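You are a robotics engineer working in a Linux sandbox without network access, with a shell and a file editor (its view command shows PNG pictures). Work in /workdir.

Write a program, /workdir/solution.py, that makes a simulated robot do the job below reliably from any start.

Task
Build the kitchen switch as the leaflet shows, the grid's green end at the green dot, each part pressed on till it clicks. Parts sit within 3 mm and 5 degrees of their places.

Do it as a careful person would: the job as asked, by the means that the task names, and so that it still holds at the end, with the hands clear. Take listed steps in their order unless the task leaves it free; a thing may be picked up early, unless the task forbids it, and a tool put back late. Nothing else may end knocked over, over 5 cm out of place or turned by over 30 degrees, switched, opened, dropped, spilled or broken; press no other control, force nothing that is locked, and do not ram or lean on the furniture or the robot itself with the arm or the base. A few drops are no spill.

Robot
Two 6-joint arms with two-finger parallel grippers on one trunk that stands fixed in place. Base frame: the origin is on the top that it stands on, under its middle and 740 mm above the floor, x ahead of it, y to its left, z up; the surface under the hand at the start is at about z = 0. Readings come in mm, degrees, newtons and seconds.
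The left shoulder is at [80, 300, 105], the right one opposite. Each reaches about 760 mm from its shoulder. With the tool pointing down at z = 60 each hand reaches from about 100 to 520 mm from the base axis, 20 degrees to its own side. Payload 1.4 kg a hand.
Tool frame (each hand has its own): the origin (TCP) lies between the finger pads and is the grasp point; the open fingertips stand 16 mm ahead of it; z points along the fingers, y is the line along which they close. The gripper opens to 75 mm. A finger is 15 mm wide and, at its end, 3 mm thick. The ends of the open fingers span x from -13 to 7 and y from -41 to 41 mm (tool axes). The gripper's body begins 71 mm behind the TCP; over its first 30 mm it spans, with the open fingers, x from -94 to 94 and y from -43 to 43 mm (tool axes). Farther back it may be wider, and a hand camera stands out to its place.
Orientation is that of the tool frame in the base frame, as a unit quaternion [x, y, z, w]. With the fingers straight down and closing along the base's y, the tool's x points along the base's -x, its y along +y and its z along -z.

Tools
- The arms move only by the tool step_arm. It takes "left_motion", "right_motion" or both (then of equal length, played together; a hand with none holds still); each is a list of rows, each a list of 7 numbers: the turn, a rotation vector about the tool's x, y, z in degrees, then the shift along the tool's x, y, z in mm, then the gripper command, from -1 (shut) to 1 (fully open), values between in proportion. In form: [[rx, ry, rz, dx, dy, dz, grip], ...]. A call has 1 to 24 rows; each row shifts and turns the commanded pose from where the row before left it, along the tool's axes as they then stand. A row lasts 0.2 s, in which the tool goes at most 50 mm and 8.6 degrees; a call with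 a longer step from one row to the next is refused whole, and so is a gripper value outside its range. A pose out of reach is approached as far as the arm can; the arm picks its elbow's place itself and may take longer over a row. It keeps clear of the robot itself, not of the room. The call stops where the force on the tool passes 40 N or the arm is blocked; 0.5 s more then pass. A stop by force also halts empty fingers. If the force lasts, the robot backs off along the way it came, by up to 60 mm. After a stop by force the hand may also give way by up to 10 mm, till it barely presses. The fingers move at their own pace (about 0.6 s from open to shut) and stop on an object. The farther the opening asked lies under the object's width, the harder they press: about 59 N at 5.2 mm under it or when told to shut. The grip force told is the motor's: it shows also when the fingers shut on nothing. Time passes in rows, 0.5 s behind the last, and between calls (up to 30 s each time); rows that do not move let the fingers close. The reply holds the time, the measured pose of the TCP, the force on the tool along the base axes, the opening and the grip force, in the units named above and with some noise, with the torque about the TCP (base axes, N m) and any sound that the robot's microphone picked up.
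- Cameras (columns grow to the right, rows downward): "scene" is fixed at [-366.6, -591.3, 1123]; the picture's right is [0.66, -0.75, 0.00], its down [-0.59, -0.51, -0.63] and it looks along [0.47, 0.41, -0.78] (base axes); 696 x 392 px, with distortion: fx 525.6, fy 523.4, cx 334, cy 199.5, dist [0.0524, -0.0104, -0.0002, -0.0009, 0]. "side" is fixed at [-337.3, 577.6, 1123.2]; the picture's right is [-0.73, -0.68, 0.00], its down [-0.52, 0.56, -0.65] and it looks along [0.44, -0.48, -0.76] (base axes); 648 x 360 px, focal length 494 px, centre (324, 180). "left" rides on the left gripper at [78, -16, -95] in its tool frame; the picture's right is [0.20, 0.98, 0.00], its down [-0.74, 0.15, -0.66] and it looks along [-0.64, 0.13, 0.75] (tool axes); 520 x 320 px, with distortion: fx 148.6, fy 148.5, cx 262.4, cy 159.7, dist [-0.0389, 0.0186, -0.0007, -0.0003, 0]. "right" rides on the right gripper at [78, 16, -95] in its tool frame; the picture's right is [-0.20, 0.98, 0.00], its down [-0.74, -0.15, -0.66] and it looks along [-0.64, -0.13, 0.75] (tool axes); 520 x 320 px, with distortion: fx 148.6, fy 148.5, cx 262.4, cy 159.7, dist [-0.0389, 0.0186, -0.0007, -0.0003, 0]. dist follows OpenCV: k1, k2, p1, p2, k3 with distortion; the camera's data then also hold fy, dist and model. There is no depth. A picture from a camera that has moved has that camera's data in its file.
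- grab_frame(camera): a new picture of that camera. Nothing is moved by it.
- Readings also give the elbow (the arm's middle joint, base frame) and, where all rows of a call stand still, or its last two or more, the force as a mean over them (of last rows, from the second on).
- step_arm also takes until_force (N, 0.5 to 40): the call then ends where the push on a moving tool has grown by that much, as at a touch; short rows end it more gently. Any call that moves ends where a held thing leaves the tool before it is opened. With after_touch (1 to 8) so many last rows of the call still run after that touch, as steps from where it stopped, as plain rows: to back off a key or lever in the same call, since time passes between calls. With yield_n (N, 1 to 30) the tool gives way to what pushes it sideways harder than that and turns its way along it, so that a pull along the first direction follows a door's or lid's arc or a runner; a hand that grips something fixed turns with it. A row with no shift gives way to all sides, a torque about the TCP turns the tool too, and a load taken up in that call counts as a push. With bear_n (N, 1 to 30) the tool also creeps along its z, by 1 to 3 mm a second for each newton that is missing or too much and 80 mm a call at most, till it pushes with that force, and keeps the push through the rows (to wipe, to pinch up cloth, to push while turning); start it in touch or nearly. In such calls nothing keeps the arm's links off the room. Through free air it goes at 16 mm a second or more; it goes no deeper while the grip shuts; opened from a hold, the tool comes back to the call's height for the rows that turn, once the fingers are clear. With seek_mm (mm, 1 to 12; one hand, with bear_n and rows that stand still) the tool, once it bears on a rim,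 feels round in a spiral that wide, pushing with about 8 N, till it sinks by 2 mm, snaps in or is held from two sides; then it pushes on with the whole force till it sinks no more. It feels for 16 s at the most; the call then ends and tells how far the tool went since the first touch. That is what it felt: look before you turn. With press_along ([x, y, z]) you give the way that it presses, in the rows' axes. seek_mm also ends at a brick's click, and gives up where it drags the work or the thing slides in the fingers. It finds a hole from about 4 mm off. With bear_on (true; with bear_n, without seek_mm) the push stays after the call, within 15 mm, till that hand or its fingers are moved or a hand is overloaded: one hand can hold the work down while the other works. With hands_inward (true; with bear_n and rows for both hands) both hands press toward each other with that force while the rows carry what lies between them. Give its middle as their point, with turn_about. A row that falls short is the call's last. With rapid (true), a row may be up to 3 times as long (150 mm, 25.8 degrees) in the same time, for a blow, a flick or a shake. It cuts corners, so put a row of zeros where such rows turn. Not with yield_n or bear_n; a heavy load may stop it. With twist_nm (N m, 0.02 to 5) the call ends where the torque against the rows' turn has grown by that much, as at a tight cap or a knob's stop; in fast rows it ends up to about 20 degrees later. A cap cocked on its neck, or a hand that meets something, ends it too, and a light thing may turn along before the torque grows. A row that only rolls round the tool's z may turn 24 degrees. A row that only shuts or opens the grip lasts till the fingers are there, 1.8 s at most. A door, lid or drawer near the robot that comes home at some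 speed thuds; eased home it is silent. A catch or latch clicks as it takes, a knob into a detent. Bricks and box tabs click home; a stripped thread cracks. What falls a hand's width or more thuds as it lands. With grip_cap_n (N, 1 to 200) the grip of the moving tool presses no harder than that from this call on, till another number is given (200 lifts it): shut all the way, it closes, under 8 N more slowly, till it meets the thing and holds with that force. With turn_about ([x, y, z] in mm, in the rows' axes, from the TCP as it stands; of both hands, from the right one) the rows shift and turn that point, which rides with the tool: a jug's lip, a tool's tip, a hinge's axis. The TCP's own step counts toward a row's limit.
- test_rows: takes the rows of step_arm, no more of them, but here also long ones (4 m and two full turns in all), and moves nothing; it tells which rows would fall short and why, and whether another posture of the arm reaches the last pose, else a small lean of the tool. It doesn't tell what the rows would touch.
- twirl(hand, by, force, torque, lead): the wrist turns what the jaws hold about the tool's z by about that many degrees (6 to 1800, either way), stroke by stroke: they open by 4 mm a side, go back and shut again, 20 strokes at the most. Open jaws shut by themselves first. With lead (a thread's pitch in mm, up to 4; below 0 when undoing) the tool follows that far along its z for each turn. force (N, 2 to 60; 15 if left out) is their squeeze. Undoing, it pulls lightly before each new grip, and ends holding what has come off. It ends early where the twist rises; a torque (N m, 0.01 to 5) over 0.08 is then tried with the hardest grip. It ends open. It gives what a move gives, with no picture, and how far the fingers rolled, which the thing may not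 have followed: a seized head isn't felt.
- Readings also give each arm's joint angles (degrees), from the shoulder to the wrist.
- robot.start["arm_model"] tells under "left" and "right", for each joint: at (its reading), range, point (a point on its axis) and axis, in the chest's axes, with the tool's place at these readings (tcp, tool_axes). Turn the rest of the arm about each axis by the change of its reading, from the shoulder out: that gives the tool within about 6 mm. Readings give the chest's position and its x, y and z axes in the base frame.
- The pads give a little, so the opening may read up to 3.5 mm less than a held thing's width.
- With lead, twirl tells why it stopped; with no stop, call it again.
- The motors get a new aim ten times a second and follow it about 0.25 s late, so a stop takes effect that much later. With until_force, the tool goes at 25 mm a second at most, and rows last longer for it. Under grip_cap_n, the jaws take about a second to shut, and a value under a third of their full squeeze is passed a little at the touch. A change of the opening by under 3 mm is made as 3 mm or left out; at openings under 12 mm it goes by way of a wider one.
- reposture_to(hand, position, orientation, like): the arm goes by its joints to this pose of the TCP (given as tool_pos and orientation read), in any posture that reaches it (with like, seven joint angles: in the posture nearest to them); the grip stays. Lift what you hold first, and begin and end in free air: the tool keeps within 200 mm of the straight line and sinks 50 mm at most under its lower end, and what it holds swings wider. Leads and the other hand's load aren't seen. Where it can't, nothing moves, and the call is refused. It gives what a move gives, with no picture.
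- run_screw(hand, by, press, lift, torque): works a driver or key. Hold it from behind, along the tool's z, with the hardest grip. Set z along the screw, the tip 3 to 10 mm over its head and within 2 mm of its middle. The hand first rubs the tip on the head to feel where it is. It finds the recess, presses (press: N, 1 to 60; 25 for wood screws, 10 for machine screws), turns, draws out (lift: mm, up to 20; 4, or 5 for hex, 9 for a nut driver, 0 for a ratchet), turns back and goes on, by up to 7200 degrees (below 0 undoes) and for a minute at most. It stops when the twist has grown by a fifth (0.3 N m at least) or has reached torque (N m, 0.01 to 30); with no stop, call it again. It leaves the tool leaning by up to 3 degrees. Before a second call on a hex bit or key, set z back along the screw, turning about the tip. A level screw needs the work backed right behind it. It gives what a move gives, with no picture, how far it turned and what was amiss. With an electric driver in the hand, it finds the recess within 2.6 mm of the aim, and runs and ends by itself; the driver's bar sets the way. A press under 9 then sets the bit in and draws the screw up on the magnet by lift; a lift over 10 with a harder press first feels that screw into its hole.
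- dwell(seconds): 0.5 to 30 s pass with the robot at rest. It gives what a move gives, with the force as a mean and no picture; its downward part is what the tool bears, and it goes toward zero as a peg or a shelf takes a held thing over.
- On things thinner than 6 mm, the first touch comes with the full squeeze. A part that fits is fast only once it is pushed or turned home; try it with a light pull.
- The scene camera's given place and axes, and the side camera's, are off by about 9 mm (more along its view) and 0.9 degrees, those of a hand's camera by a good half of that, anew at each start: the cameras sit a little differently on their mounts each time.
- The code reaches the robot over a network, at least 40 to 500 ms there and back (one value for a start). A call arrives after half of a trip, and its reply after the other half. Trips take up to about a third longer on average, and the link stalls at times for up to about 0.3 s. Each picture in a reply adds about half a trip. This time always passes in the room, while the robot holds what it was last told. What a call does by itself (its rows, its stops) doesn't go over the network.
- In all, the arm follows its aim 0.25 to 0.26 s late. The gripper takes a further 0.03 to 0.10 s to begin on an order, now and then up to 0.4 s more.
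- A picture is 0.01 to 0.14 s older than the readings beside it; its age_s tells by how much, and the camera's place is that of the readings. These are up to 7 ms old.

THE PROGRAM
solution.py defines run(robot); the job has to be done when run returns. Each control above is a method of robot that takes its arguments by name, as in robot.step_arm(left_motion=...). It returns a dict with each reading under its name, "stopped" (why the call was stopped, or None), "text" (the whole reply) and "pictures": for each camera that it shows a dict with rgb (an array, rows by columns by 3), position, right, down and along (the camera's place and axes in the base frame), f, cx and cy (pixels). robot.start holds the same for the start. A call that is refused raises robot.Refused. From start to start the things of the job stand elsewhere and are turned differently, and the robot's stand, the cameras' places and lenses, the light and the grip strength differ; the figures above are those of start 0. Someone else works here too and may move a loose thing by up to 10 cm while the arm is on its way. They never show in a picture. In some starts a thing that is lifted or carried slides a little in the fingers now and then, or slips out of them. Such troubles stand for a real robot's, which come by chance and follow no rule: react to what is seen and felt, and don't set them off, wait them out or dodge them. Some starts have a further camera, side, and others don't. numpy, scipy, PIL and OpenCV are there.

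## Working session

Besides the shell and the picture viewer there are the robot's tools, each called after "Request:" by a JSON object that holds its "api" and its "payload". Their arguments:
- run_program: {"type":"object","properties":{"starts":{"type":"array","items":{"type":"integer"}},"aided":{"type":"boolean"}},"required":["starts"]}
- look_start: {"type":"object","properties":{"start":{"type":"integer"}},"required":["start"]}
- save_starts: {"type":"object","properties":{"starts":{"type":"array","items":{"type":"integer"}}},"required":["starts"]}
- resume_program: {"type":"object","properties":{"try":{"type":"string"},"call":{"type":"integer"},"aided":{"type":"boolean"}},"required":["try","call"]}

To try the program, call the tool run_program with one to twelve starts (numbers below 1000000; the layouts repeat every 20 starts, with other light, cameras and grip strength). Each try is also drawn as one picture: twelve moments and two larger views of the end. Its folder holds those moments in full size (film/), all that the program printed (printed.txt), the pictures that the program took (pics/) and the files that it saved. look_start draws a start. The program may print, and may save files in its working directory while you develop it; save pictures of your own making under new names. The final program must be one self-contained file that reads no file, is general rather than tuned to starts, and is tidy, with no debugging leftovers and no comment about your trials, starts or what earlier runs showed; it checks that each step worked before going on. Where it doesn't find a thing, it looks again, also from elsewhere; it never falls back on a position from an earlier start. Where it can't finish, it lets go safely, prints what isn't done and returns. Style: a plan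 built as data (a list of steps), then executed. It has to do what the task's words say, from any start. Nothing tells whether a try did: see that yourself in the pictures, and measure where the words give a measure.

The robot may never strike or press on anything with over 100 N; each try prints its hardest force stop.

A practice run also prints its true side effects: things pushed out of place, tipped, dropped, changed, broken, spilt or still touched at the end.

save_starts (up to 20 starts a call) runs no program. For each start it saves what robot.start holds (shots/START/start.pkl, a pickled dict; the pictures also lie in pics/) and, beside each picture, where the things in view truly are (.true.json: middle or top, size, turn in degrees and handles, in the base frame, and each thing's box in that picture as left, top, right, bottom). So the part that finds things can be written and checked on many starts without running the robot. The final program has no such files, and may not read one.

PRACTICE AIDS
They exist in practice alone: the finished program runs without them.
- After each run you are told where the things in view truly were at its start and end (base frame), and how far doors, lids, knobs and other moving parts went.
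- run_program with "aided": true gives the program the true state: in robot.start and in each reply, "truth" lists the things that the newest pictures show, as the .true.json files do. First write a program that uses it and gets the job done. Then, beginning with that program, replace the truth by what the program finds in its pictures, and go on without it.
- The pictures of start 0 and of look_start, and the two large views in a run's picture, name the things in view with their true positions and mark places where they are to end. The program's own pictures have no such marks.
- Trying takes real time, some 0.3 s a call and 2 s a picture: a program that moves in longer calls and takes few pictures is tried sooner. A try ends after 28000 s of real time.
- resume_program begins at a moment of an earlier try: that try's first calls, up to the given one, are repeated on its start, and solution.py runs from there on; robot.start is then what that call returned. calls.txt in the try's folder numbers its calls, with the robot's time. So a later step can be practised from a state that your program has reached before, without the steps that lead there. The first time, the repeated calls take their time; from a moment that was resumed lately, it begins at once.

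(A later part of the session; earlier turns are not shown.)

```bash
cd /workdir; cat src/s4_view.py src/s5_search.py src/s8_calib.py
```

```text
from s3_models import *  # DEV


# ------------------------------------------------------------------------------- pictures

ZOOM = 2
EDGE_BIAS = 0.4
VIEW_SLACK = spread(0.5, 0.5, 0.5, 0.2, 0.2, 0.2)
WIDE, NEAR, FINE = (24, 16, 12, 8, 6, 4, 3), (10, 8, 6, 4, 3, 3), (4, 3, 3)


@lru_cache(maxsize=8)
def lens_maps(fx, fy, cx, cy, dist, width, height):
    lens = np.array([[fx, 0, cx - 0.5], [0, fy, cy - 0.5], [0, 0, 1]])
    ideal = np.array([[fx * ZOOM, 0, cx * ZOOM - 0.5], [0, fx * ZOOM, cy * ZOOM - 0.5], [0, 0, 1]])
    return cv2.initUndistortRectifyMap(lens, np.array(dist), None, ideal, (width * ZOOM, height * ZOOM), cv2.CV_32FC1)


class View:
    """An enlarged picture without distortion, its camera's pose and what blocks its sight."""

    def __init__(self, picture, pose, blinds=()):
        height, width = picture["rgb"].shape[:2]
        maps = lens_maps(picture["f"], picture.get("fy", picture["f"]), picture["cx"], picture["cy"],
                         tuple(picture.get("dist", [0.0] * 5)), width, height)
        self.image = cv2.remap(picture["rgb"], *maps, cv2.INTER_CUBIC, borderMode=cv2.BORDER_REPLICATE)
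        self.focal = picture["f"] * ZOOM
        self.centre = np.array([picture["cx"], picture["cy"]]) * ZOOM - 0.5
        self.pose, self.blinds = pose, list(blinds)
        self.wood = np.median(picture["rgb"][::8, ::8], axis=(0, 1)) * (1.03, 0.95, 0.85)

    def pixels(self, points):
        """Where points, given in the camera's frame, lie in the picture."""
        return points[..., :2] / np.maximum(points[..., 2:], 1) * self.focal + self.centre

    def colours(self, pixels):
        pixels = pixels.astype(np.float32)
        return cv2.remap(self.image, pixels, None, cv2.INTER_LINEAR, borderMode=cv2.BORDER_REPLICATE).astype(np.float32)

    @cached_property
    def soft(self):
        """The picture at half its size; a fourth channel tells where the sight is clear."""
        small = cv2.pyrDown(self.image)
        height, width = small.shape[:2]
        pixels = np.stack(np.meshgrid(np.arange(6, 2 * width, 16), np.arange(6, 2 * height, 16)), axis=-1)
        rays = np.dstack([(pixels - self.centre) / self.focal, np.ones(pixels.shape[:2])]) * 400
        clear = self.shows(rays.reshape(-1, 3), rim=0).reshape(pixels.shape[:2])
        return np.dstack([small, cv2.resize(cv2.erode(np.uint8(clear) * 255, np.ones((2, 2))), (width, height))])

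    def shows(self, points, others=(), rim=6):
        """Which points, given in the camera's frame, are in the picture and not hidden."""
        pixels = self.pixels(points)
        seen = (points[:, 2] > 15) & ((pixels > rim) & (pixels < np.array(self.image.shape[1::-1]) - rim)).all(1)
        for shape, pose in self.blinds + [(shape, inv(self.pose) @ pose) for shape, pose in others]:
            back = inv(pose)
            rays, middle = points[seen], apply(pose, shape.middle)
            foot = np.clip(rays @ middle / (rays ** 2).sum(1), 0, 1)
            near = np.flatnonzero(seen)[np.linalg.norm(rays * foot[:, None] - middle, axis=1) < shape.radius]
            seen[near] = ~shape.hides(apply(back, points[near]), back[:3, 3])
        return seen

    def edges(self, pixels, normals, reach):
        """Offsets and strengths of the picture's edges along each normal."""
        offsets = np.arange(-reach - 2.0, reach + 3)
        across = pixels[:, None] + normals[:, None] * offsets[:, None]
        along = normals[:, None, ::-1] * (1, -1)
        profile = sum(self.colours(across + along * k) for k in (-3, -1, 1, 3)) / 4
        slope = np.linalg.norm(profile[:, 2:] - profile[:, :-2], axis=2) / np.sqrt(profile[:, 1:-1].mean(2) + 15)
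        a, b, c = slope[:, :-2], slope[:, 1:-1], slope[:, 2:]
        peak = (b > a) & (b >= c)
        return offsets[2:-2] + peak * 0.5 * (a - c) / np.minimum(a - 2 * b + c, -1e-6), peak * b ** 2 / (b ** 2 + 1)


class Match:
    """The edges that one view shows near the outline of a shape at a pose."""

    def __init__(self, view, shape, pose, reach, others=()):
        self.shape, self.pose = shape, pose
        local = inv(view.pose) @ pose
        place, along, weight = shape.outline(inv(local)[:3, 3])
        self.blur = (inv(local)[:3, 3] - shape.middle) * EDGE_BIAS / shape.radius
        points = apply(local, place)
        seen = view.shows(points, others)
        self.share = weight[seen].sum() / max(weight.sum(), 1e-9)
        self.place, points = place[seen], points[seen]
        pixels = view.pixels(points)
        tangent = (view.pixels(points + along[seen] @ local[:3, :3].T * 0.1) - pixels) * 10
        length = np.linalg.norm(tangent, axis=1) + 1e-9
        normals = tangent[:, ::-1] * (-1, 1) / length[:, None]
        self.weight = weight[seen] * length / ZOOM
        self.offsets, self.strengths = view.edges(pixels, normals, reach) if seen.any() else np.zeros((2, 0, 1))
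        depth = points[:, 2:]
        slope = np.column_stack([normals, -(normals * points[:, :2]).sum(1) / depth[:, 0]]) * view.focal / depth
        slope = slope @ local[:3, :3]
        self.slopes = np.hstack([slope, np.radians(np.cross(self.place - shape.middle, slope))])

    def pull(self, pose, sigma, slack):
        """Information and gradient toward the best pose, where the view may be off by its slack.

        Blurred edges make a small thing look larger or smaller, so its distance has further slack.
        """
        depth = slack[:, :3] @ self.blur
        slack = slack - np.outer(depth, depth) / (1 + depth[:3] @ self.blur)
        asked = own = untwist(inv(self.pose) @ pose, self.shape.middle)
        for _ in range(2):
            fits = self.strengths * np.exp(-0.5 * ((self.offsets - (self.slopes @ own)[:, None]) / sigma) ** 2)
            total = fits.sum(1)
            self.misses = (fits * self.offsets).sum(1) / (total + 1e-9)
            self.trust = self.weight * total / (total + 0.15) / (4 * sigma ** 2)
            self.information = self.slopes.T @ (self.slopes * self.trust[:, None])
            doubt = np.linalg.inv(self.information + slack)
            own = doubt @ (self.slopes.T @ (self.trust * self.misses) + slack @ asked)
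        self.found = fits.max(1)
        return slack - slack @ doubt @ slack, slack @ (own - asked)


def sigmas(reach):
    return reach * np.array([0.5, 0.35, 0.25])


class Fit:
    """The pose near a first guess at which a shape's edges agree best with some views."""

    def __init__(self, shape, guess, views, trust, reaches=NEAR, others=(), centre=None, slack=VIEW_SLACK):
        pose, centre = guess, guess if centre is None else centre
        for reach in reaches:
            self.matches = [Match(view, shape, pose, reach, others) for view in views]
            for sigma in sigmas(reach):
                pulls = [match.pull(pose, sigma, slack) for match in self.matches]
                self.information = sum(information for information, _ in pulls)
                gradient = sum(gradient for _, gradient in pulls) - trust @ untwist(inv(centre) @ pose, shape.middle)
                pose = pose @ twist(np.linalg.solve(self.information + trust, gradient), shape.middle)
        self.pose = pose

    @cached_property
    def score(self):
        """The share of the edges that were found, across that direction in which it is least."""
        normals, weight, found = (np.concatenate([getattr(match, key) for match in self.matches])
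                                  for key in ("slopes", "weight", "found"))
        normals = normals[:, :3] / np.linalg.norm(normals[:, :3], axis=1, keepdims=True)
        moments = normals[:, :, None] * normals[:, None] + 0.03 * np.eye(3)
        return eigh(np.tensordot(weight * found, moments, 1), np.tensordot(weight, moments, 1) + 5 * np.eye(3))[0][0]
from s4_view import *  # DEV


# --------------------------------------------------------------------------------- search

DIRECTIONS = 12
LAYER = 4.0


# Tints as log(red / green), log(blue / green), counted from those of the boards' wood.
NEUTRAL = np.array([-0.1, 0.16], np.float32)
TINTS = {"green": (-0.66, -0.28), "red": (0.78, 0.06), "yellow": (0.06, -0.7), "blue": (-0.41, 0.49)}
PAINTS = [*TINTS, "dark", "grey", "white"]


def ramp(x, low, high):
    return np.clip((x - low) / (high - low), 0, 1)


def paint_odds(colours, wood):
    """How much some colours look like each of the paints."""
    r, g, b = np.moveaxis(np.log((colours + 8) / np.float32(wood + 8)), -1, 0)
    light, u, v = (r + g + b) / 3, r - g - NEUTRAL[0], b - g - NEUTRAL[1]
    odds = []
    for x, y in np.float32(list(TINTS.values())) - NEUTRAL:
        along, across = (u * x + v * y) / (x * x + y * y), np.abs(v * x - u * y) / (x * x + y * y)
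        odds.append(ramp(along - across, 0.2, 0.5))
    plain = ramp(np.hypot(u, v), 0.2, 0.08)
    return odds + [plain * ramp(light, -0.1, -0.45), plain * ramp(light, 0.25, -0.05), plain * ramp(light, -0.15, 0.25)]


def telling(spots, paints):
    """The spots of those paints that can be told, with equal shares for each paint."""
    keep = np.isin(paints, PAINTS)
    indices = np.array([PAINTS.index(paint) for paint in paints[keep]], int)
    return spots[keep], indices, 1 / np.bincount(indices)[indices] / max(len(set(indices)), 1)


def seen_colours(view, shape, pose, others=()):
    """The colours that a view has where it should show a shape, and the shape's spots and paints there."""
    local = inv(view.pose) @ pose
    spots, paints = shape.patches(inv(local)[:3, 3])
    points = apply(local, spots)
    seen = view.shows(points, others)
    return view.colours(view.pixels(points)[None])[0][seen], spots[seen], paints[seen]


def paint_score(views, shape, pose, others=()):
    """How well the views show the least of a shape's paints where it belongs."""
    odds = {}
    for view in views:
        colours, _, paints = seen_colours(view, shape, pose, others)
        for paint, values in zip(PAINTS, paint_odds(colours, view.wood)):
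            odds.setdefault(paint, []).extend(values[paints == paint])
    return min((np.mean(values) for values in odds.values() if len(values) > 5), default=0.5)


class Evidence:
    """What some views agree on over a patch of the table: edges and paints, layer by layer."""

    def __init__(self, views, low, high, step):
        self.views, self.step = views, step
        self.grid = np.stack(np.meshgrid(*(np.arange(a, b, step) for a, b in zip(low, high))), axis=-1)
        self.layers = {}
        self.sight = unit(np.mean([view.pose[:3, 3] for view in views], axis=0) - [*self.grid.mean((0, 1)), 0])

    def layer(self, level):
        if level not in self.layers:
            points = np.dstack([self.grid, np.full(self.grid.shape[:2], level * LAYER)])
            total, sums = 0.15, 0.0
            for view in self.views:
                local = apply(inv(view.pose), points).astype(np.float32)
                sample = cv2.remap(view.soft, np.float32(view.pixels(local) / 2), None, cv2.INTER_LINEAR).astype(np.float32)
                colours, clear = sample[..., :3], cv2.erode(sample[..., 3], None) > 250
                steepness = np.float32(view.pose[2, 3] - level * LAYER) / np.linalg.norm(local, axis=2)
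                weight = clear * (local[..., 2] > 15) * steepness ** 2
                dx, dy = (cv2.Sobel(colours, -1, *order, scale=0.25) for order in ((1, 0), (0, 1)))
                power = (dx * dx + dy * dy).sum(2) + colours.mean(2) + 15
                maps = [(dx * dx - dy * dy).sum(2) / power, 2 * (dx * dy).sum(2) / power, *paint_odds(colours, view.wood)]
                total, sums = total + weight, sums + np.array(maps) * weight
            cosine, sine, *paints = (sums / total).astype(np.float32)
            angles = np.arange(DIRECTIONS) * 2 * np.pi / DIRECTIONS
            edges = [cv2.GaussianBlur(-cosine * np.cos(a) - sine * np.sin(a), None, 0.7).astype(np.float32) for a in angles]
            self.layers[level] = edges + paints
        return self.layers[level]

    def scores(self, shape, pose):
        """How well the shape at this pose, shifted to each point of the patch, explains the views."""
        eye = apply(inv(pose), apply(pose, shape.middle) + 1000 * self.sight)
        place, along, weight = shape.outline(eye)
        along = along @ pose[:3, :3].T
        along = along - along[:, 2:] * self.sight / self.sight[2]
        weight = weight * np.minimum(np.linalg.norm(along, axis=1), 1)
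        maps = np.round(np.arctan2(along[:, 1], along[:, 0]) / np.pi * DIRECTIONS) % DIRECTIONS
        spots, paints = shape.patches(eye)
        spots, paints, shares = telling(spots, paints)
        points = apply(pose, np.vstack([place, spots]))
        cells = np.column_stack([points / (self.step, self.step, LAYER), np.r_[maps, DIRECTIONS + paints]]).round().astype(int)
        cells, which = np.unique(cells, axis=0, return_inverse=True)
        weights = np.bincount(which.ravel(), np.r_[weight / weight.sum(), 0.5 * shares])
        rim, (height, width) = np.abs(cells[:, :2]).max(), self.grid.shape[:2]
        total = np.zeros((height + 2 * rim, width + 2 * rim), np.float32)
        for (x, y, level, index), weight in zip(cells, weights.astype(np.float32)):
            total[rim - y:rim - y + height, rim - x:rim - x + width] += self.layer(level)[index] * weight
        return total[rim:-rim, rim:-rim]

    def search(self, shape, poses, count, free=lambda pose: True):
        """The likeliest free places for a shape in any of some poses about the origin."""
        peaks = []
        for pose in poses:
            scores = self.scores(shape, pose)
            rows, columns = np.nonzero(scores >= cv2.dilate(scores, np.ones((9, 9))))
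            for i in np.argsort(-scores[rows, columns])[:6]:
                peaks.append((scores[rows[i], columns[i]], shift(*self.grid[rows[i], columns[i]], 0) @ pose))
        found = []
        for score, pose in sorted(peaks, key=lambda peak: -peak[0]):
            if all(shape.mismatch(pose, other) > 3 * self.step + 0.15 * shape.radius for _, other in found) and free(pose):
                found.append((score, pose))
            if len(found) == count:
                break
        return found
from s7_room import *  # DEV


# ---------------------------------------------------------------------------- calibration

JOINT_NOISE = 0.06
SIGHTING_NOISE = np.linalg.inv(spread(0.3, 0.3, 0.3, 0.12, 0.12, 0.12))
FINGER_NOISE = np.linalg.inv(spread(0.3, 0.3, 0.5, 0.3, 0.3, 0.3))
MARK_SIZES = np.array([25.0, 25, 5])
ON_TABLE = [0, 1, 5]


def in_axes(pose, slopes):
    """Slopes of a twist in the room, told along the axes of a pose."""
    return np.kron(np.eye(2), pose[:3, :3].T) @ slopes


def best_fit(shape, guess, view, doubt, others=(), on_table=True):
    """The best of as many fits as the doubt about the guess calls for, if it is good enough for that doubt."""
    match = Match(view, shape, guess, 3, others)
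    if match.share < 0.35:
        return None
    blur = np.sqrt(((match.slopes @ doubt) * match.slopes).sum(1).mean())
    offsets = np.random.default_rng(0).multivariate_normal(np.zeros(6), doubt, min(int(blur / 1.5), 8))
    seeds = [guess] + [guess @ twist(x, shape.middle) for x in offsets]
    if blur > 8 and on_table:
        centred, reach = shift(*-guess[:3, 3]) @ guess, shape.radius + 40
        evidence = Evidence([view], guess[:2, 3] - reach, guess[:2, 3] + reach, 3)
        found = evidence.search(shape, [centred @ turn(0, 0, yaw) for yaw in (-8, -4, 0, 4, 8)], 3)
        seeds += [pose for _, pose in found]
    reaches = WIDE if blur > 8 else NEAR if blur > 2 else NEAR[2:]
    best = max((Fit(shape, seed, [view], np.linalg.inv(doubt) / 4, reaches, others, guess) for seed in seeds),
               key=lambda fit: fit.score)
    return best if best.score > (0.33 if blur > 8 else 0.22) and best.matches[0].share > 0.35 else None


class Calibration:
    """Both arms' errors and the places of the landmarks, from all that the hand cameras saw."""

    def __init__(self, arms):
        self.arms, self.marks, self.views, self.sightings, self.misfits = arms, [], [], {}, {}
        self.usual, self.sizes = np.tile(USUAL_ERRORS, 2), np.tile(ERROR_SIZES, 2)
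        self.values, self.doubt = self.usual.copy(), np.diag(self.sizes ** 2)

    def add_mark(self, thing, within=25.0):
        place = [*thing.pose[:2, 3], bearing(thing.pose[:, 0])]
        self.marks.append(thing)
        self.usual, self.values, self.sizes = np.r_[self.usual, place], np.r_[self.values, place], np.r_[self.sizes, MARK_SIZES]
        self.doubt = block_diag(self.doubt, np.diag(np.square([within, within, within / 4])))

    def forget(self, arm):
        self.sightings = {key: value for key, value in self.sightings.items() if key[0].arm is not arm}
        self.views = [view for view in self.views if view.arm is not arm]
        self.solve()

    def columns(self, item):
        if item in self.arms:
            return self.arms.index(item) * len(USUAL_ERRORS) + np.arange(len(USUAL_ERRORS))
        return 2 * len(USUAL_ERRORS) + 3 * self.marks.index(item) + np.arange(3)

    def expect(self, view, mark):
        """A landmark's pose before the camera, its slopes and its noise; the mark None stands for the fingers."""
        slopes, columns = np.zeros((6, len(self.values))), self.columns(view.arm)
        if mark is None:
            middle = finger_outline(view.opening).middle
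            slopes[:, columns[SEAT]] = -twist_slopes(np.eye(4), view.seat[:3, 3], middle)
            return inv(view.seat), slopes, FINGER_NOISE
        slopes[:, columns] = -in_axes(mark.pose, view.slopes(mark.middle))
        slopes[:, self.columns(mark)] = in_axes(mark.pose, np.eye(6)[:, ON_TABLE])
        joints = slopes[:, columns[OFFSETS]] * JOINT_NOISE
        return inv(view.pose) @ mark.pose, slopes, joints @ joints.T + SIGHTING_NOISE

    def sight(self, view, mark, others=()):
        """Looks for a landmark in a view; tells whether it was seen well."""
        shape = finger_outline(view.opening) if mark is None else mark.shape
        expected, slopes, noise = self.expect(view, mark)
        fit = best_fit(shape, view.pose @ expected, view, slopes @ self.doubt @ slopes.T + 4 * noise, others, bool(mark))
        self.sightings.pop((view, mark), None)
        if fit is None:
            return False
        own = np.linalg.inv(fit.matches[0].information + 1e-4 * np.eye(6))
        self.sightings[view, mark] = (inv(view.pose) @ fit.pose, shape.middle, own)
        self.scores = getattr(self, "scores", {}); self.scores[view, mark] = fit.score  # DEV
        return True

    def sight_fingers(self, views):
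        """Finds the fingers in what stays the same in some views."""
        still = copy.copy(views[0])
        still.place()
        still.image, still.blinds = np.median([view.image for view in views], axis=0).astype(np.uint8), []
        self.still = getattr(self, "still", []) + [still]  # DEV
        return self.sight(still, None)

    def learn(self, views, mark, others=()):
        """Takes in what some views show of a landmark; returns the share of them that agree well."""
        self.views += [view for view in views if view not in self.views]
        for view in views:
            view.place()
            if self.sight(view, mark, others):
                self.solve(1)
        for view in views:
            if self.misfits.get((view, mark), np.inf) > 10:
                self.sight(view, mark, others)
        self.solve(3)
        return np.mean([self.misfits.get((view, mark), np.inf) < 25 for view in views])

    def solve(self, rounds=2):
        for _ in range(rounds):
            information = np.diag(self.sizes ** -2)
            gradient, self.misfits = information @ (self.usual - self.values), {}
            for (view, mark), (seen, middle, own) in self.sightings.items():
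                view.seat = camera_seat(view.arm.side, view.arm.errors)
                expected, slopes, noise = self.expect(view, mark)
                miss, trust = untwist(inv(expected) @ seen, middle), np.linalg.inv(own + noise)
                self.misfits[view, mark] = miss @ trust @ miss
                fresh = miss @ np.linalg.solve(own + noise + slopes @ self.doubt @ slopes.T, miss)
                trust = trust / (1 + fresh / 12)
                information = information + slopes.T @ trust @ slopes
                gradient = gradient + slopes.T @ trust @ miss
            self.doubt = np.linalg.inv(information)
            self.values = self.values + self.doubt @ gradient
            for arm in self.arms:
                arm.errors = self.values[self.columns(arm)]
            for mark in self.marks:
                x, y, yaw = self.values[self.columns(mark)]
                mark.pose = shift(x, y, 0) @ turn(0, 0, yaw)
            for view in self.views:
                view.place()
```

```bash
cd /workdir; cat src/s9_survey.py src/s10_parts.py src/s11_plan.py
```

```text
from s8_calib import *  # DEV


# --------------------------------------------------------------------------------- survey

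LOOSE = spread(15, 15, 15, 4, 4, 4)
STANDING = spread(15, 15, 0.5, 0.2, 0.2, 3)
BOARDS = {"left": FRAME_BOARD, "right": MODULE_BOARD}


def yaws(first, last, step):
    return [turn(0, 0, yaw) for yaw in np.arange(first, last, step)]


def stood(pose):
    """The nearest pose that stands flat on the table."""
    return shift(*pose[:2, 3], 0) @ turn(0, 0, bearing(pose[:, 0]))


def fixed_view(picture):
    pose = shift(*picture["position"])
    left, _, right = np.linalg.svd(np.column_stack([picture["right"], picture["down"], picture["along"]]))
    pose[:3, :3] = left @ right
    return View(picture, pose)


class Survey:
    """Finds what stands fast on the table and calibrates the arms on it."""

    def __init__(self, robot, room):
        self.robot, self.room, self.calibration = robot, room, Calibration(room.arms)
        self.block, self.boards, self.overviews = Thing("block", BLOCK), {}, {}

    def fixed_views(self):
        names = [name for name in self.robot.start["pictures"] if name not in SIDES]
        return [fixed_view(self.robot.grab_frame(camera=name)["pictures"][name]) for name in names]

    def scan(self, arm, ahead):
        """Looks down along the arm's half of the table."""
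        spots = [shift(ahead, y * arm.side, 140) for y in (400, 250, 100)]
        tools = [spot @ turn(0, 0, bearing(spot[:3, 3] - shoulder(arm.side)) / 2) @ DOWNWARD for spot in spots]
        views = self.room.tour(arm, [arm.joints_for(tool) for tool in tools])
        self.room.park(arm)
        return views

    def find_block(self):
        """The block is where two views agree that it is."""
        self.fixed = self.fixed_views()
        sightings, pending = [], list(self.fixed)
        for ahead, arm in itertools.product((290, 230, 330), self.room.arms):
            pending += self.scan(arm, ahead)[:0:-1]
            while pending:
                view = pending.pop(0)
                for score, pose in Evidence([view], (60, -300), (520, 300), 3).search(BLOCK, yaws(0, 360, 6), 3):
                    fit = Fit(BLOCK, pose, [view], LOOSE, WIDE if isinstance(view, HandView) else NEAR)
                    if fit.score > 0.25 and score > 0.35:
                        sightings.append((score + fit.score, view, stood(fit.pose)))
                for _, first, pose in sorted(sightings, key=lambda sighting: -sighting[0])[:2]:
                    if any(other is not first and BLOCK.mismatch(pose, place) < 50 for _, other, place in sightings):
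                        self.block.pose = pose
                        self.calibration.add_mark(self.block)
                        self.room.things.append(self.block)
                        return
        raise Trouble("the block wasn't found")

    def calibrate(self, arm):
        """Views the block from all round, with the fingers at two openings."""
        calibration = self.calibration
        postures = self.room.viewpoints(arm, self.block.middle + 22 * UP, (160, 250), 12, 34)
        wide = self.room.tour(arm, postures[:-3])
        arm.set_opening(40)
        narrow = self.room.tour(arm, postures[-3:])
        arm.set_opening(FULL_OPENING)
        if calibration.learn(wide + narrow, self.block) < 0.6 or not calibration.sight_fingers(wide):
            calibration.forget(arm)
            raise Trouble(f"the {arm.name} arm's views of the block don't agree")
        calibration.sight_fingers(narrow)
        calibration.solve()

    def overview(self, arm, middle):
        return self.room.tour(arm, self.room.viewpoints(arm, middle, (190, 230), 9, 12, 85))

    def find_board(self, arm):
        """Finds the arm's board, which also calibrates the arm where the parts lie."""
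        views, others = self.overview(arm, np.array([310.0, 290 * arm.side, 15])), [(BLOCK, self.block.pose)]
        shape, middle = BOARDS[arm.name], np.array([330, 300 * arm.side])
        found = Evidence(views, middle - 270, middle + 270, 3).search(shape, yaws(-135, -44, 3), 3)
        fit = max((Fit(shape, pose, views, STANDING, NEAR, others, slack=VIEW_SLACK / 25) for _, pose in found),
                  key=lambda fit: fit.score)
        if fit.score < 0.12:
            raise Trouble(f"the {arm.name} board wasn't found")
        board = self.boards[arm] = Thing("board", shape, stood(fit.pose))
        self.room.things.append(board)
        self.calibration.add_mark(board, 3)
        self.calibration.learn(views, board, others)
        self.calibration.learn(views, self.block)
        arm.wood = np.median(np.vstack([seen_colours(view, shape, board.pose, others)[0] for view in views]), axis=0)
        for view in views:
            view.place()
        self.overviews[arm] = views
        self.room.park(arm)
        note("board", fit.score)  # DEV

    def find_leaflet(self):
        """Seen roughly by a fixed camera, then fitted in the hands' views."""
        guesses = [pose for view in self.fixed
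                   for _, pose in Evidence([view], (330, -560), (800, 560), 5).search(LEAFLET, yaws(-120, -59, 3), 2)]
        views = sorted(self.calibration.views, key=lambda view: -Match(view, LEAFLET, guesses[0], 3).share)[:8]
        guesses += [guess @ shift(x, y, 0) for guess in guesses for x, y in ((20, 0), (-20, 0), (0, 15), (0, -15))]
        fit = max((Fit(LEAFLET, guess, views, STANDING, WIDE[:-1], slack=VIEW_SLACK / 4) for guess in guesses),
                  key=lambda fit: fit.score)
        note("leaflet", fit.score)  # DEV
        if fit.score < 0.15:
            self.fixed = self.fixed_views()
            raise Trouble("the leaflet wasn't found")
        self.room.things.append(Thing("leaflet", LEAFLET, stood(fit.pose)))
from s9_survey import *  # DEV


# ---------------------------------------------------------------------------- recognising

RESTING = spread(5, 5, 5, 14, 14, 14)
LEAST_MERIT = 0.12
END_OVER_END = twist(np.array([0, 0, 0, 180, 0, 0]), KNOB.middle)


def resting(shape, attitude, support):
    """The pose in which a shape with this attitude has its middle over the origin and touches the support."""
    x, y, _ = apply(attitude, shape.middle)
    return shift(-x, -y, support - apply(attitude, shape.corners)[:, 2].min()) @ attitude


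def collide(shape, pose, other_shape, other_pose):
    core = np.vstack([shape.hull.corners * k + shape.middle * (1 - k) for k in (0.3, 0.7)])
    bulk = other_shape if other_shape.radius > 100 else other_shape.hull
    return (bulk.gaps(apply(inv(other_pose) @ pose, core)).min(1) < 0).mean() > 0.2


def best_views(views, shape, pose, count, others=()):
    """The views that show most of a shape."""
    return sorted(views, key=lambda view: -Match(view, shape, pose, 3, others).weight.sum())[:count]


def search_poses(part, supports):
    step = 15 if part.shape.radius < 40 else 6
    poses = []
    for attitude, support in itertools.product(part.attitudes, supports):
        folds = len(part.shape.symmetries) if abs(attitude[2, 2]) > 0.999 else 1
        poses += [yaw @ resting(part.shape, attitude, support) for yaw in yaws(0, 360 / folds, step)]
    return poses


def bore_vote(views, pose):
    """Above zero where the views show the knob's bore at its foot or none at its top, below zero the other way round."""
    circle = np.array([(np.cos(a), np.sin(a), 0) for a in np.arange(8) * np.pi / 4])
    vote = 0.0
    for view, (sign, height) in itertools.product(views, ((1, 0), (-1, KNOB.size[2]))):
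        local = inv(view.pose) @ pose @ shift(0, 0, height)
        facing, spots = sign * unit(local[:3, 3]) @ local[:3, 2], apply(local, np.vstack([1.2 * circle, 6.5 * circle]))
        if facing > 0.5 and view.shows(spots[:8]).all():
            light = view.colours(view.pixels(spots)[None])[0].mean(1)
            vote += sign * facing ** 2 * np.clip((0.9 - light[:8].mean() / np.median(light[8:])) / 0.1, -1, 2)
            note("    bore", sign, "%.2f %.2f" % (facing, light[:8].mean() / np.median(light[8:])))  # DEV
    return vote


class Sight:
    """A part's best fit from a guess and from some guesses that lean, and its merit by edges and paints."""

    def __init__(self, part, guess, views, others=(), tries=0):
        shape, self.part, self.views = part.shape, part, views
        leans = np.random.default_rng(1).normal(size=(tries, 6)) * (1.5, 1.5, 1.5, *[min(250 / shape.radius, 18)] * 3)
        fit = max((Fit(shape, guess @ twist(x, shape.middle), views, RESTING, NEAR[:-1], others, guess)
                   for x in [np.zeros(6), *leans]), key=lambda fit: fit.score)
        self.pose = fit.pose
        lowest = apply(fit.pose, shape.corners)[:, 2].min()
        self.merit = fit.score * (0.2 + 0.8 * paint_score(views, shape, fit.pose, others)) * (lowest > -5)


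def recognise(parts, evidence, supports, others, block):
    """Gives their poses to those of some parts that the evidence shows, the surest first."""
    def free(part, pose):
        return part.in_place(block, pose) or not any(collide(part.shape, pose, *other) for other in others)

    others, sights = list(others), []
    for part in parts:
        found = evidence.search(part.shape, search_poses(part, supports), 6, lambda pose: free(part, pose))
        guesses = [pose for _, pose in found]
        if part.offered:
            guesses += [block.pose @ shift(0, 0, height) @ part.seat for height in np.arange(0, part.entry, 5)]
        if part.pose is not None:
            guesses.append(part.pose)
            part.lose()
        sights += [Sight(part, pose, best_views(evidence.views, part.shape, pose, 5, others), others) for pose in guesses]
    while sights:
        part = max(sights, key=lambda sight: sight.merit).part
        rivals = sorted((sight for sight in sights if sight.part is part), key=lambda sight: -sight.merit)[:3]
        best = max((Sight(part, rival.pose, rival.views, others, 4) for rival in rivals if rival.merit >= rivals[0].merit / 3),
                   key=lambda sight: sight.merit * free(part, sight.pose))
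        part.merit = best.merit  # DEV
        if best.merit > LEAST_MERIT and free(part, best.pose):
            part.pose = best.pose
            others.append((part.shape, part.pose))
        sights = [sight for sight in sights if sight.part is not part and free(sight.part, sight.pose)]
from s10_parts import *  # DEV


# ----------------------------------------------------------------------- parts and grasps

FINGERTIPS = np.array([2.4, 0, 15.5])
PAD = np.array([(x, 0, z) for z in np.arange(15.5, -13, -1.5)
                for x in np.linspace(FINGER_FRONT, finger_back(z), int(24 - z) * 2 // 3 + 1)])
PAD_PRESSURE = np.interp(PAD[:, 2], (-13, 15.5), (0.1, 1))

DBG = False  # DEV
Grasp = namedtuple("Grasp", "pose width opening cost")


def side_grasps(width, face, angles, lying=None, places=(0,), cost=0.0, yaw=0):
    """Grasps that pinch a part across its y, on a face (half its length, lowest z, highest z).

    An angle leans the hand from above toward the part's x. The fingertips stay inside the face's
    far edge and, where the hand leans much, above the x given as `lying`. A yaw turns all this.
    """
    half, low, high = face
    tips = np.stack(np.meshgrid(np.arange(1 - half, half - 1, 0.5), [0], np.arange(low - 4, high + 4, 0.5)), axis=-1)
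    tips, grasps = np.float32(tips.reshape(-1, 1, 3)), []
    for angle, roll in itertools.product(angles, (0, 180)):
        tool = turn(0, angle, 0) @ turn(0, 0, roll) @ DOWNWARD @ shift(*-FINGERTIPS)
        x, _, z = np.moveaxis(tips + np.float32(apply(tool, PAD)), -1, 0)
        barred = (z < low + 2 if angle <= 90 else z > high - 2) & (np.abs(x) < half + 2)
        if lying is not None and 20 < angle < 160:
            barred |= x < lying
        pressure = ((np.abs(x) < half) & (z > low) & (z < high)) * np.float32(PAD_PRESSURE)
        hold = pressure.sum(1)
        merit = hold * (1 - 0.06 * np.abs((x * pressure).sum(1)) / (hold + 0.1)) * ~barred.any(1)
        if merit.max() > 5:
            pose, weak = shift(*tips[merit.argmax(), 0]) @ tool, ramp(merit.max(), 20, 5)
            grasps += [Grasp(turn(0, 0, yaw) @ shift(place, 0, 0) @ pose, width, min(width + spare, FULL_OPENING),
                             cost + weak + 0.004 * abs(place) + tight) for place in places for spare, tight in ((16.5, 0), (10, 0.3))]
            if DBG: print(width, angle, roll, round(float(merit.max())))  # DEV
    return grasps


class Part(Thing):
    """A part of the switch, how it may lie and be held, and where it belongs on the block.

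    `entry` is how far above its seat it meets what takes it, `lies` are the turns in which it may
    be found, `rests` the tilts in which it may be put down on the way, each with a cost, and `tips`
    the opening and the height at which the fingertips press it.
    """

    def __init__(self, name, shape, seat, entry, grasps, lies, rests, tips, hand):
        super().__init__(name, shape)
        self.seat, self.entry, self.grasps = seat, entry, grasps
        self.depth = max(0.65 * entry, entry - 5)
        self.attitudes = [turn(*vector) for vector in lies]
        self.rests, self.tips, self.hand = rests, tips, hand
        self.offered = self.fitted = False

    def off_seat(self, block, pose):
        """How far the part is off its seat at a pose: sideways, upward and in angle."""
        offsets = [untwist(inv(block.pose @ self.seat @ symmetry) @ pose) for symmetry in self.shape.symmetries]
        x = min(offsets, key=lambda x: abs(x[5]))
        return np.hypot(x[0], x[1]), x[2], np.linalg.norm(x[3:5] if self.shape is KNOB else x[3:])

    def in_place(self, block, pose):
        """Whether at this pose the part stands in what takes it, so that it only has to be pressed."""
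        aside, above, angle = self.off_seat(block, pose)
        return aside < 2.5 + 0.1 * above and -4 < above < self.entry - 1 and angle < min(250 / self.shape.radius, 10)


def make_parts():
    face = (HEAD[0] / 2, 3.3, HEAD_TOP)
    heads = (side_grasps(HEAD[1], face, (0, 15, 25, 35, 42, 50, 58, 66, 76, 87), -7)
             + side_grasps(HEAD[1], face, (58, 72, 87), 3, cost=0.6)
             + side_grasps(28.1, (10.5, -19, -2.5), (95, 115, 135), -5, cost=0.3)
             + side_grasps(28.1, (10.5, -19, -2.5), (95, 115), 3, cost=0.7)
             + side_grasps(HEAD[0], (HEAD[1] / 2, 0, HEAD_TOP), (25, 40, 55), -8, cost=1.0, yaw=90))
    plate = side_grasps(48.1, (9, 0.3, 8), (0, 20, -20), None, (0, -25, 25))
    shell = side_grasps(58.4, (9, 3, 13.6), (0, 20, -20), None, (0, -25, 25))
    cap = (side_grasps(23.7, (7.2, -1.3, 8.2), (0, 15, 25, 33, 40, 48, 56, 66, 77), -4.5)
           + side_grasps(18.2, (4.9, -12, -1), (115, 135), -4, cost=1.0)
           + side_grasps(14.4, (11.8, -0.3, 8.2), (25, 40, 55), -6, cost=1.0, yaw=90))
    barrel = side_grasps(21.1, (5, 1, 14.6), range(0, 181, 15), -6)
    level, on_head = (0, 0, 0), (180, 0, 0)
    modules = [Part(name, shape, shift((slot - 1.5) * PITCH, 0, BLOCK_TOP + 8), 24, heads,
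                    ((0, -87, 0), (76, 0, 0), level, on_head), {0: 0.3, 87: 0.2}, (19, HEAD_TOP + rocker), "right")
               for slot, (name, shape, rocker) in enumerate([("dimmer", DIMMER, 0), ("black switch", BLACK_SWITCH, 2.5),
                                                             ("red switch", RED_SWITCH, 2.5), ("fuse module", FUSE_MODULE, 0)])]
    on_block, on_module = shift(0, 0, BLOCK_TOP), shift(0, 0, HEAD_TOP)
    return [Part("grid", GRID, on_block, 5, plate, (level,), {0: 0.2}, (36, 8), "left"), *modules,
            Part("cover", COVER, on_block, 10, shell, (level,), {0: 0.2}, (42, 13.6), "left"),
            Part("fuse carrier", CARRIER, modules[3].seat @ on_module, 15, cap,
                 ((0, -77, 0), (77, 0, 0), on_head), {77: 0.2}, (6, 8.2), "right"),
            Part("knob", KNOB, modules[0].seat @ on_module, 10, barrel,
                 (level, (0, -35, 0), (0, -90, 0)), {0: 0.2, 90: 1.5}, (6, 15.6), "right")]


# ---------------------------------------------------------------------- planning regrasps

MOST_TILT = 68.0

Leg = namedtuple("Leg", "arm start grasp stop final")


def support_heights(points, things):
    """The height of what lies under each of some points."""
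    above = np.column_stack([points[:, :2], np.full(len(points), 300.0)])
    heights = np.zeros(len(points))
    for shape, pose in things:
        reach = shape.crossings(apply(inv(pose), above), apply(inv(pose), above * (1, 1, 0))).min(1)
        heights = np.maximum(heights, 300 * (1 - reach))
    return heights


class Planner:
    """Finds the cheapest chain of grasps and rests that takes a part to its seat."""

    def __init__(self, room, block, part, barred):
        self.room, self.part, self.barred = room, part, barred
        self.obstacles = room.obstacles(but=[part])
        self.holds = [(arm, grasp) for arm in room.arms for grasp in part.grasps]
        holders = [arm for arm in room.arms if arm.held is part]
        self.holds += [(arm, Grasp(inv(arm.grasp), arm.held_width, arm.loose_opening, 0)) for arm in holders]
        self.gauges = {key: room.gauge(*key, self.obstacles) for key in {(arm, grasp.opening) for arm, grasp in self.holds}}
        starts = [part.pose @ symmetry for symmetry in part.shape.symmetries]
        seats = [block.pose @ part.seat @ symmetry for symmetry in part.shape.symmetries]
        rests, self.rest_costs = self.rests(block)
        self.poses, self.count = starts + seats + rests, len(starts)
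        downward = -np.array([pose[2, :3] for pose in self.poses]) @ np.array([grasp.pose[:3, 2] for _, grasp in self.holds]).T
        tilts = np.degrees(np.arccos(np.clip(downward, -1, 1)))
        self.costs = np.where(tilts < MOST_TILT, 0.5 + 0.3 * (tilts / 45) ** 3, np.inf)
        self.costs[self.count:2 * self.count] += 0.6 * (tilts[self.count:2 * self.count] / 45) ** 2
        self.costs += [0.15 * (arm.name != part.hand) + grasp.cost / 2 for arm, grasp in self.holds]
        self.checked, self.standing = np.isinf(self.costs), {}
        if holders:
            self.costs[:self.count], self.checked[:self.count] = np.inf, True
            self.costs[0, -1] = 0

    def spots(self, block):
        """Level places with room round them, on the block and off it."""
        points = np.stack(np.meshgrid(np.arange(170, 460, 20), np.arange(-500, 501, 20)), axis=-1).reshape(-1, 2)
        circle = [(np.cos(a), np.sin(a)) for a in np.arange(12) * np.pi / 6]
        reach = self.part.shape.radius
        heights = np.array([support_heights(points + offset, self.obstacles)
                            for offset in [(0, 0), *(k * reach * np.array(c) for k in (0.5, 1) for c in circle)]])
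        tall = np.array([support_heights(points + (reach + k) * np.array(c), self.obstacles) for k in (15, 40) for c in circle])
        cramp = (tall > heights[0] + 4).mean(0) + np.linalg.norm(points - self.part.middle[:2], axis=1) / 1500
        spots = []
        for i in np.argsort(cramp):
            spot = np.array([*points[i], heights[0, i]])
            if np.ptp(heights[:, i]) < 0.5 and spot[2] < 12 and all(np.linalg.norm(spot - other) > 70 for other in spots):
                spots.append(spot)
        on_block = [(x, y, BLOCK_TOP) for x, y in [(94, 0), (94, 44), (88, 46), (45, 50), (0, 50)]] if reach < 40 else []
        mirrored = {(a * x, b * y, z) for x, y, z in on_block for a in (-1, 1) for b in (-1, 1)}
        return spots[:12] + [apply(block.pose, spot) for spot in sorted(mirrored)]

    def rests(self, block):
        poses, costs = [], []
        for spot, (tilt, cost) in itertools.product(self.spots(block), self.part.rests.items()):
            pose = resting(self.part.shape, turn(0, -tilt, 0), 0)
            poses += [shift(*spot) @ yaw @ pose for yaw in yaws(0, 360, 30)]
            costs += [cost + np.linalg.norm(spot[:2] - self.part.middle[:2]) / 3000] * 12
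        return poses, np.array(costs)

    def stands(self, row):
        """Whether the part would have level ground under it and room round it at a rest."""
        if row not in self.standing:
            shape, pose = self.part.shape, self.poses[row]
            corners, middle = apply(pose, shape.corners), apply(pose, shape.middle)
            ground = corners[:, 2].min()
            feet = corners[corners[:, 2] < ground + 1.5]
            feet = feet + 4 * (feet - middle) / np.linalg.norm((feet - middle)[:, :2], axis=1, keepdims=True)
            body = np.column_stack([apply(pose, shape.lines[0][::4]) + 7 * UP, np.zeros(len(shape.lines[0][::4]))])
            self.standing[row] = (np.abs(support_heights(feet, self.obstacles) - ground).max() < 0.6
                                  and all(gap_to(body, *thing) > 6 for thing in self.obstacles))
        return self.standing[row]

    def extra_cost(self, row, column):
        """What a grasp costs at a pose for being cramped, or for being hard to watch."""
        arm, grasp = self.holds[column]
        at_seat = self.count <= row < 2 * self.count
        if row >= 2 * self.count and not self.stands(row):
            self.costs[row] = np.inf
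            return np.inf
        tool = shift(0, 0, at_seat * 0.3 * self.part.entry) @ self.poses[row] @ grasp.pose
        joints = arm.joints_for(tool)
        gap, clearance = np.inf, self.gauges[arm, grasp.opening]
        grace = 2.0 * (arm.held is self.part and column == len(self.holds) - 1)
        if joint_room(joints) + grace < 5:
            return np.inf
        for height in (0, 12, 30, 55):
            gap = min(gap, clearance(arm.raised(joints, height)) + 0.5 * (height > 0) + grace)
            if gap < 0.7:
                return np.inf
        gap = min(gap + 4, *(clearance(joints + way * np.eye(6)[j] * 0.8) + 2.5 + grace for j in (0, 3) for way in (-1, 1)))
        sight = angle_between((tool @ MOUNTS[arm.side])[:3, 2], -UP)
        tried = sum(other is arm and max(apart(tool, pose)) < 9 for other, pose in self.barred)
        reach = np.linalg.norm((tool[:3, 3] - shoulder(arm.side))[:2])
        return (0.6 * ramp(gap, 5, 0) + 0.3 * ramp(joint_room(joints), 10, 5) + (0.1 + 0.6 * at_seat) * ramp(sight, 50, 90)
                + 0.4 * ramp(reach, 450, 550) + 0.3 * ramp(reach, 170, 110) + 0.5 * tried)

    def cheapest(self, costs):
        """The cost and the (row, column) pairs of the best chain of up to four grasps."""
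        starts, seats, rests = np.split(costs, [self.count, 2 * self.count])
        holding, trail, best = starts.min(0), [], (np.inf, [])
        for _ in range(4):
            column = np.argmin(holding + seats.min(0))
            if holding[column] + seats[:, column].min() < best[0]:
                total, chain = holding[column] + seats[:, column].min(), [(self.count + seats[:, column].argmin(), column)]
                for lying, before in trail[::-1]:
                    row = np.argmin(lying + rests[:, column])
                    chain += [(2 * self.count + row, column), (2 * self.count + row, np.argmin(before + rests[row]))]
                    column = chain[-1][1]
                best = total, [(starts[:, column].argmin(), column)] + chain[::-1]
            if not len(rests) or best[0] < holding.min() + 1.5:
                break
            trail.append(((holding + rests).min(1) + self.rest_costs, holding))
            holding = (trail[-1][0][:, None] + rests).min(0)
        return best

    def first_leg(self):
        """The first leg of the best chain; grasps are checked only when they come up in one."""
        best = (np.inf, [])
        for turn_count in itertools.count():
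            bound, chain = self.cheapest(self.costs)
            if best[0] <= bound + turn_count / 1500:
                break
            for row, column in sorted(chain):
                if not self.checked[row, column]:
                    extra = self.extra_cost(row, column)
                    self.costs[row, column] += extra
                    self.checked[row, column] = True
                    bound += extra
                    if extra > 0.1:
                        break
            else:
                best = min(best, (bound, chain))
        if not best[1]:
            raise NoWay(f"there is no way to take the {self.part.name}")
        (start, column), (stop, _) = best[1][:2]
        self.best, self.turns = best, turn_count  # DEV
        arm, grasp = self.holds[column]
        return Leg(arm, self.poses[start], grasp, self.poses[stop], stop < 2 * self.count)
```

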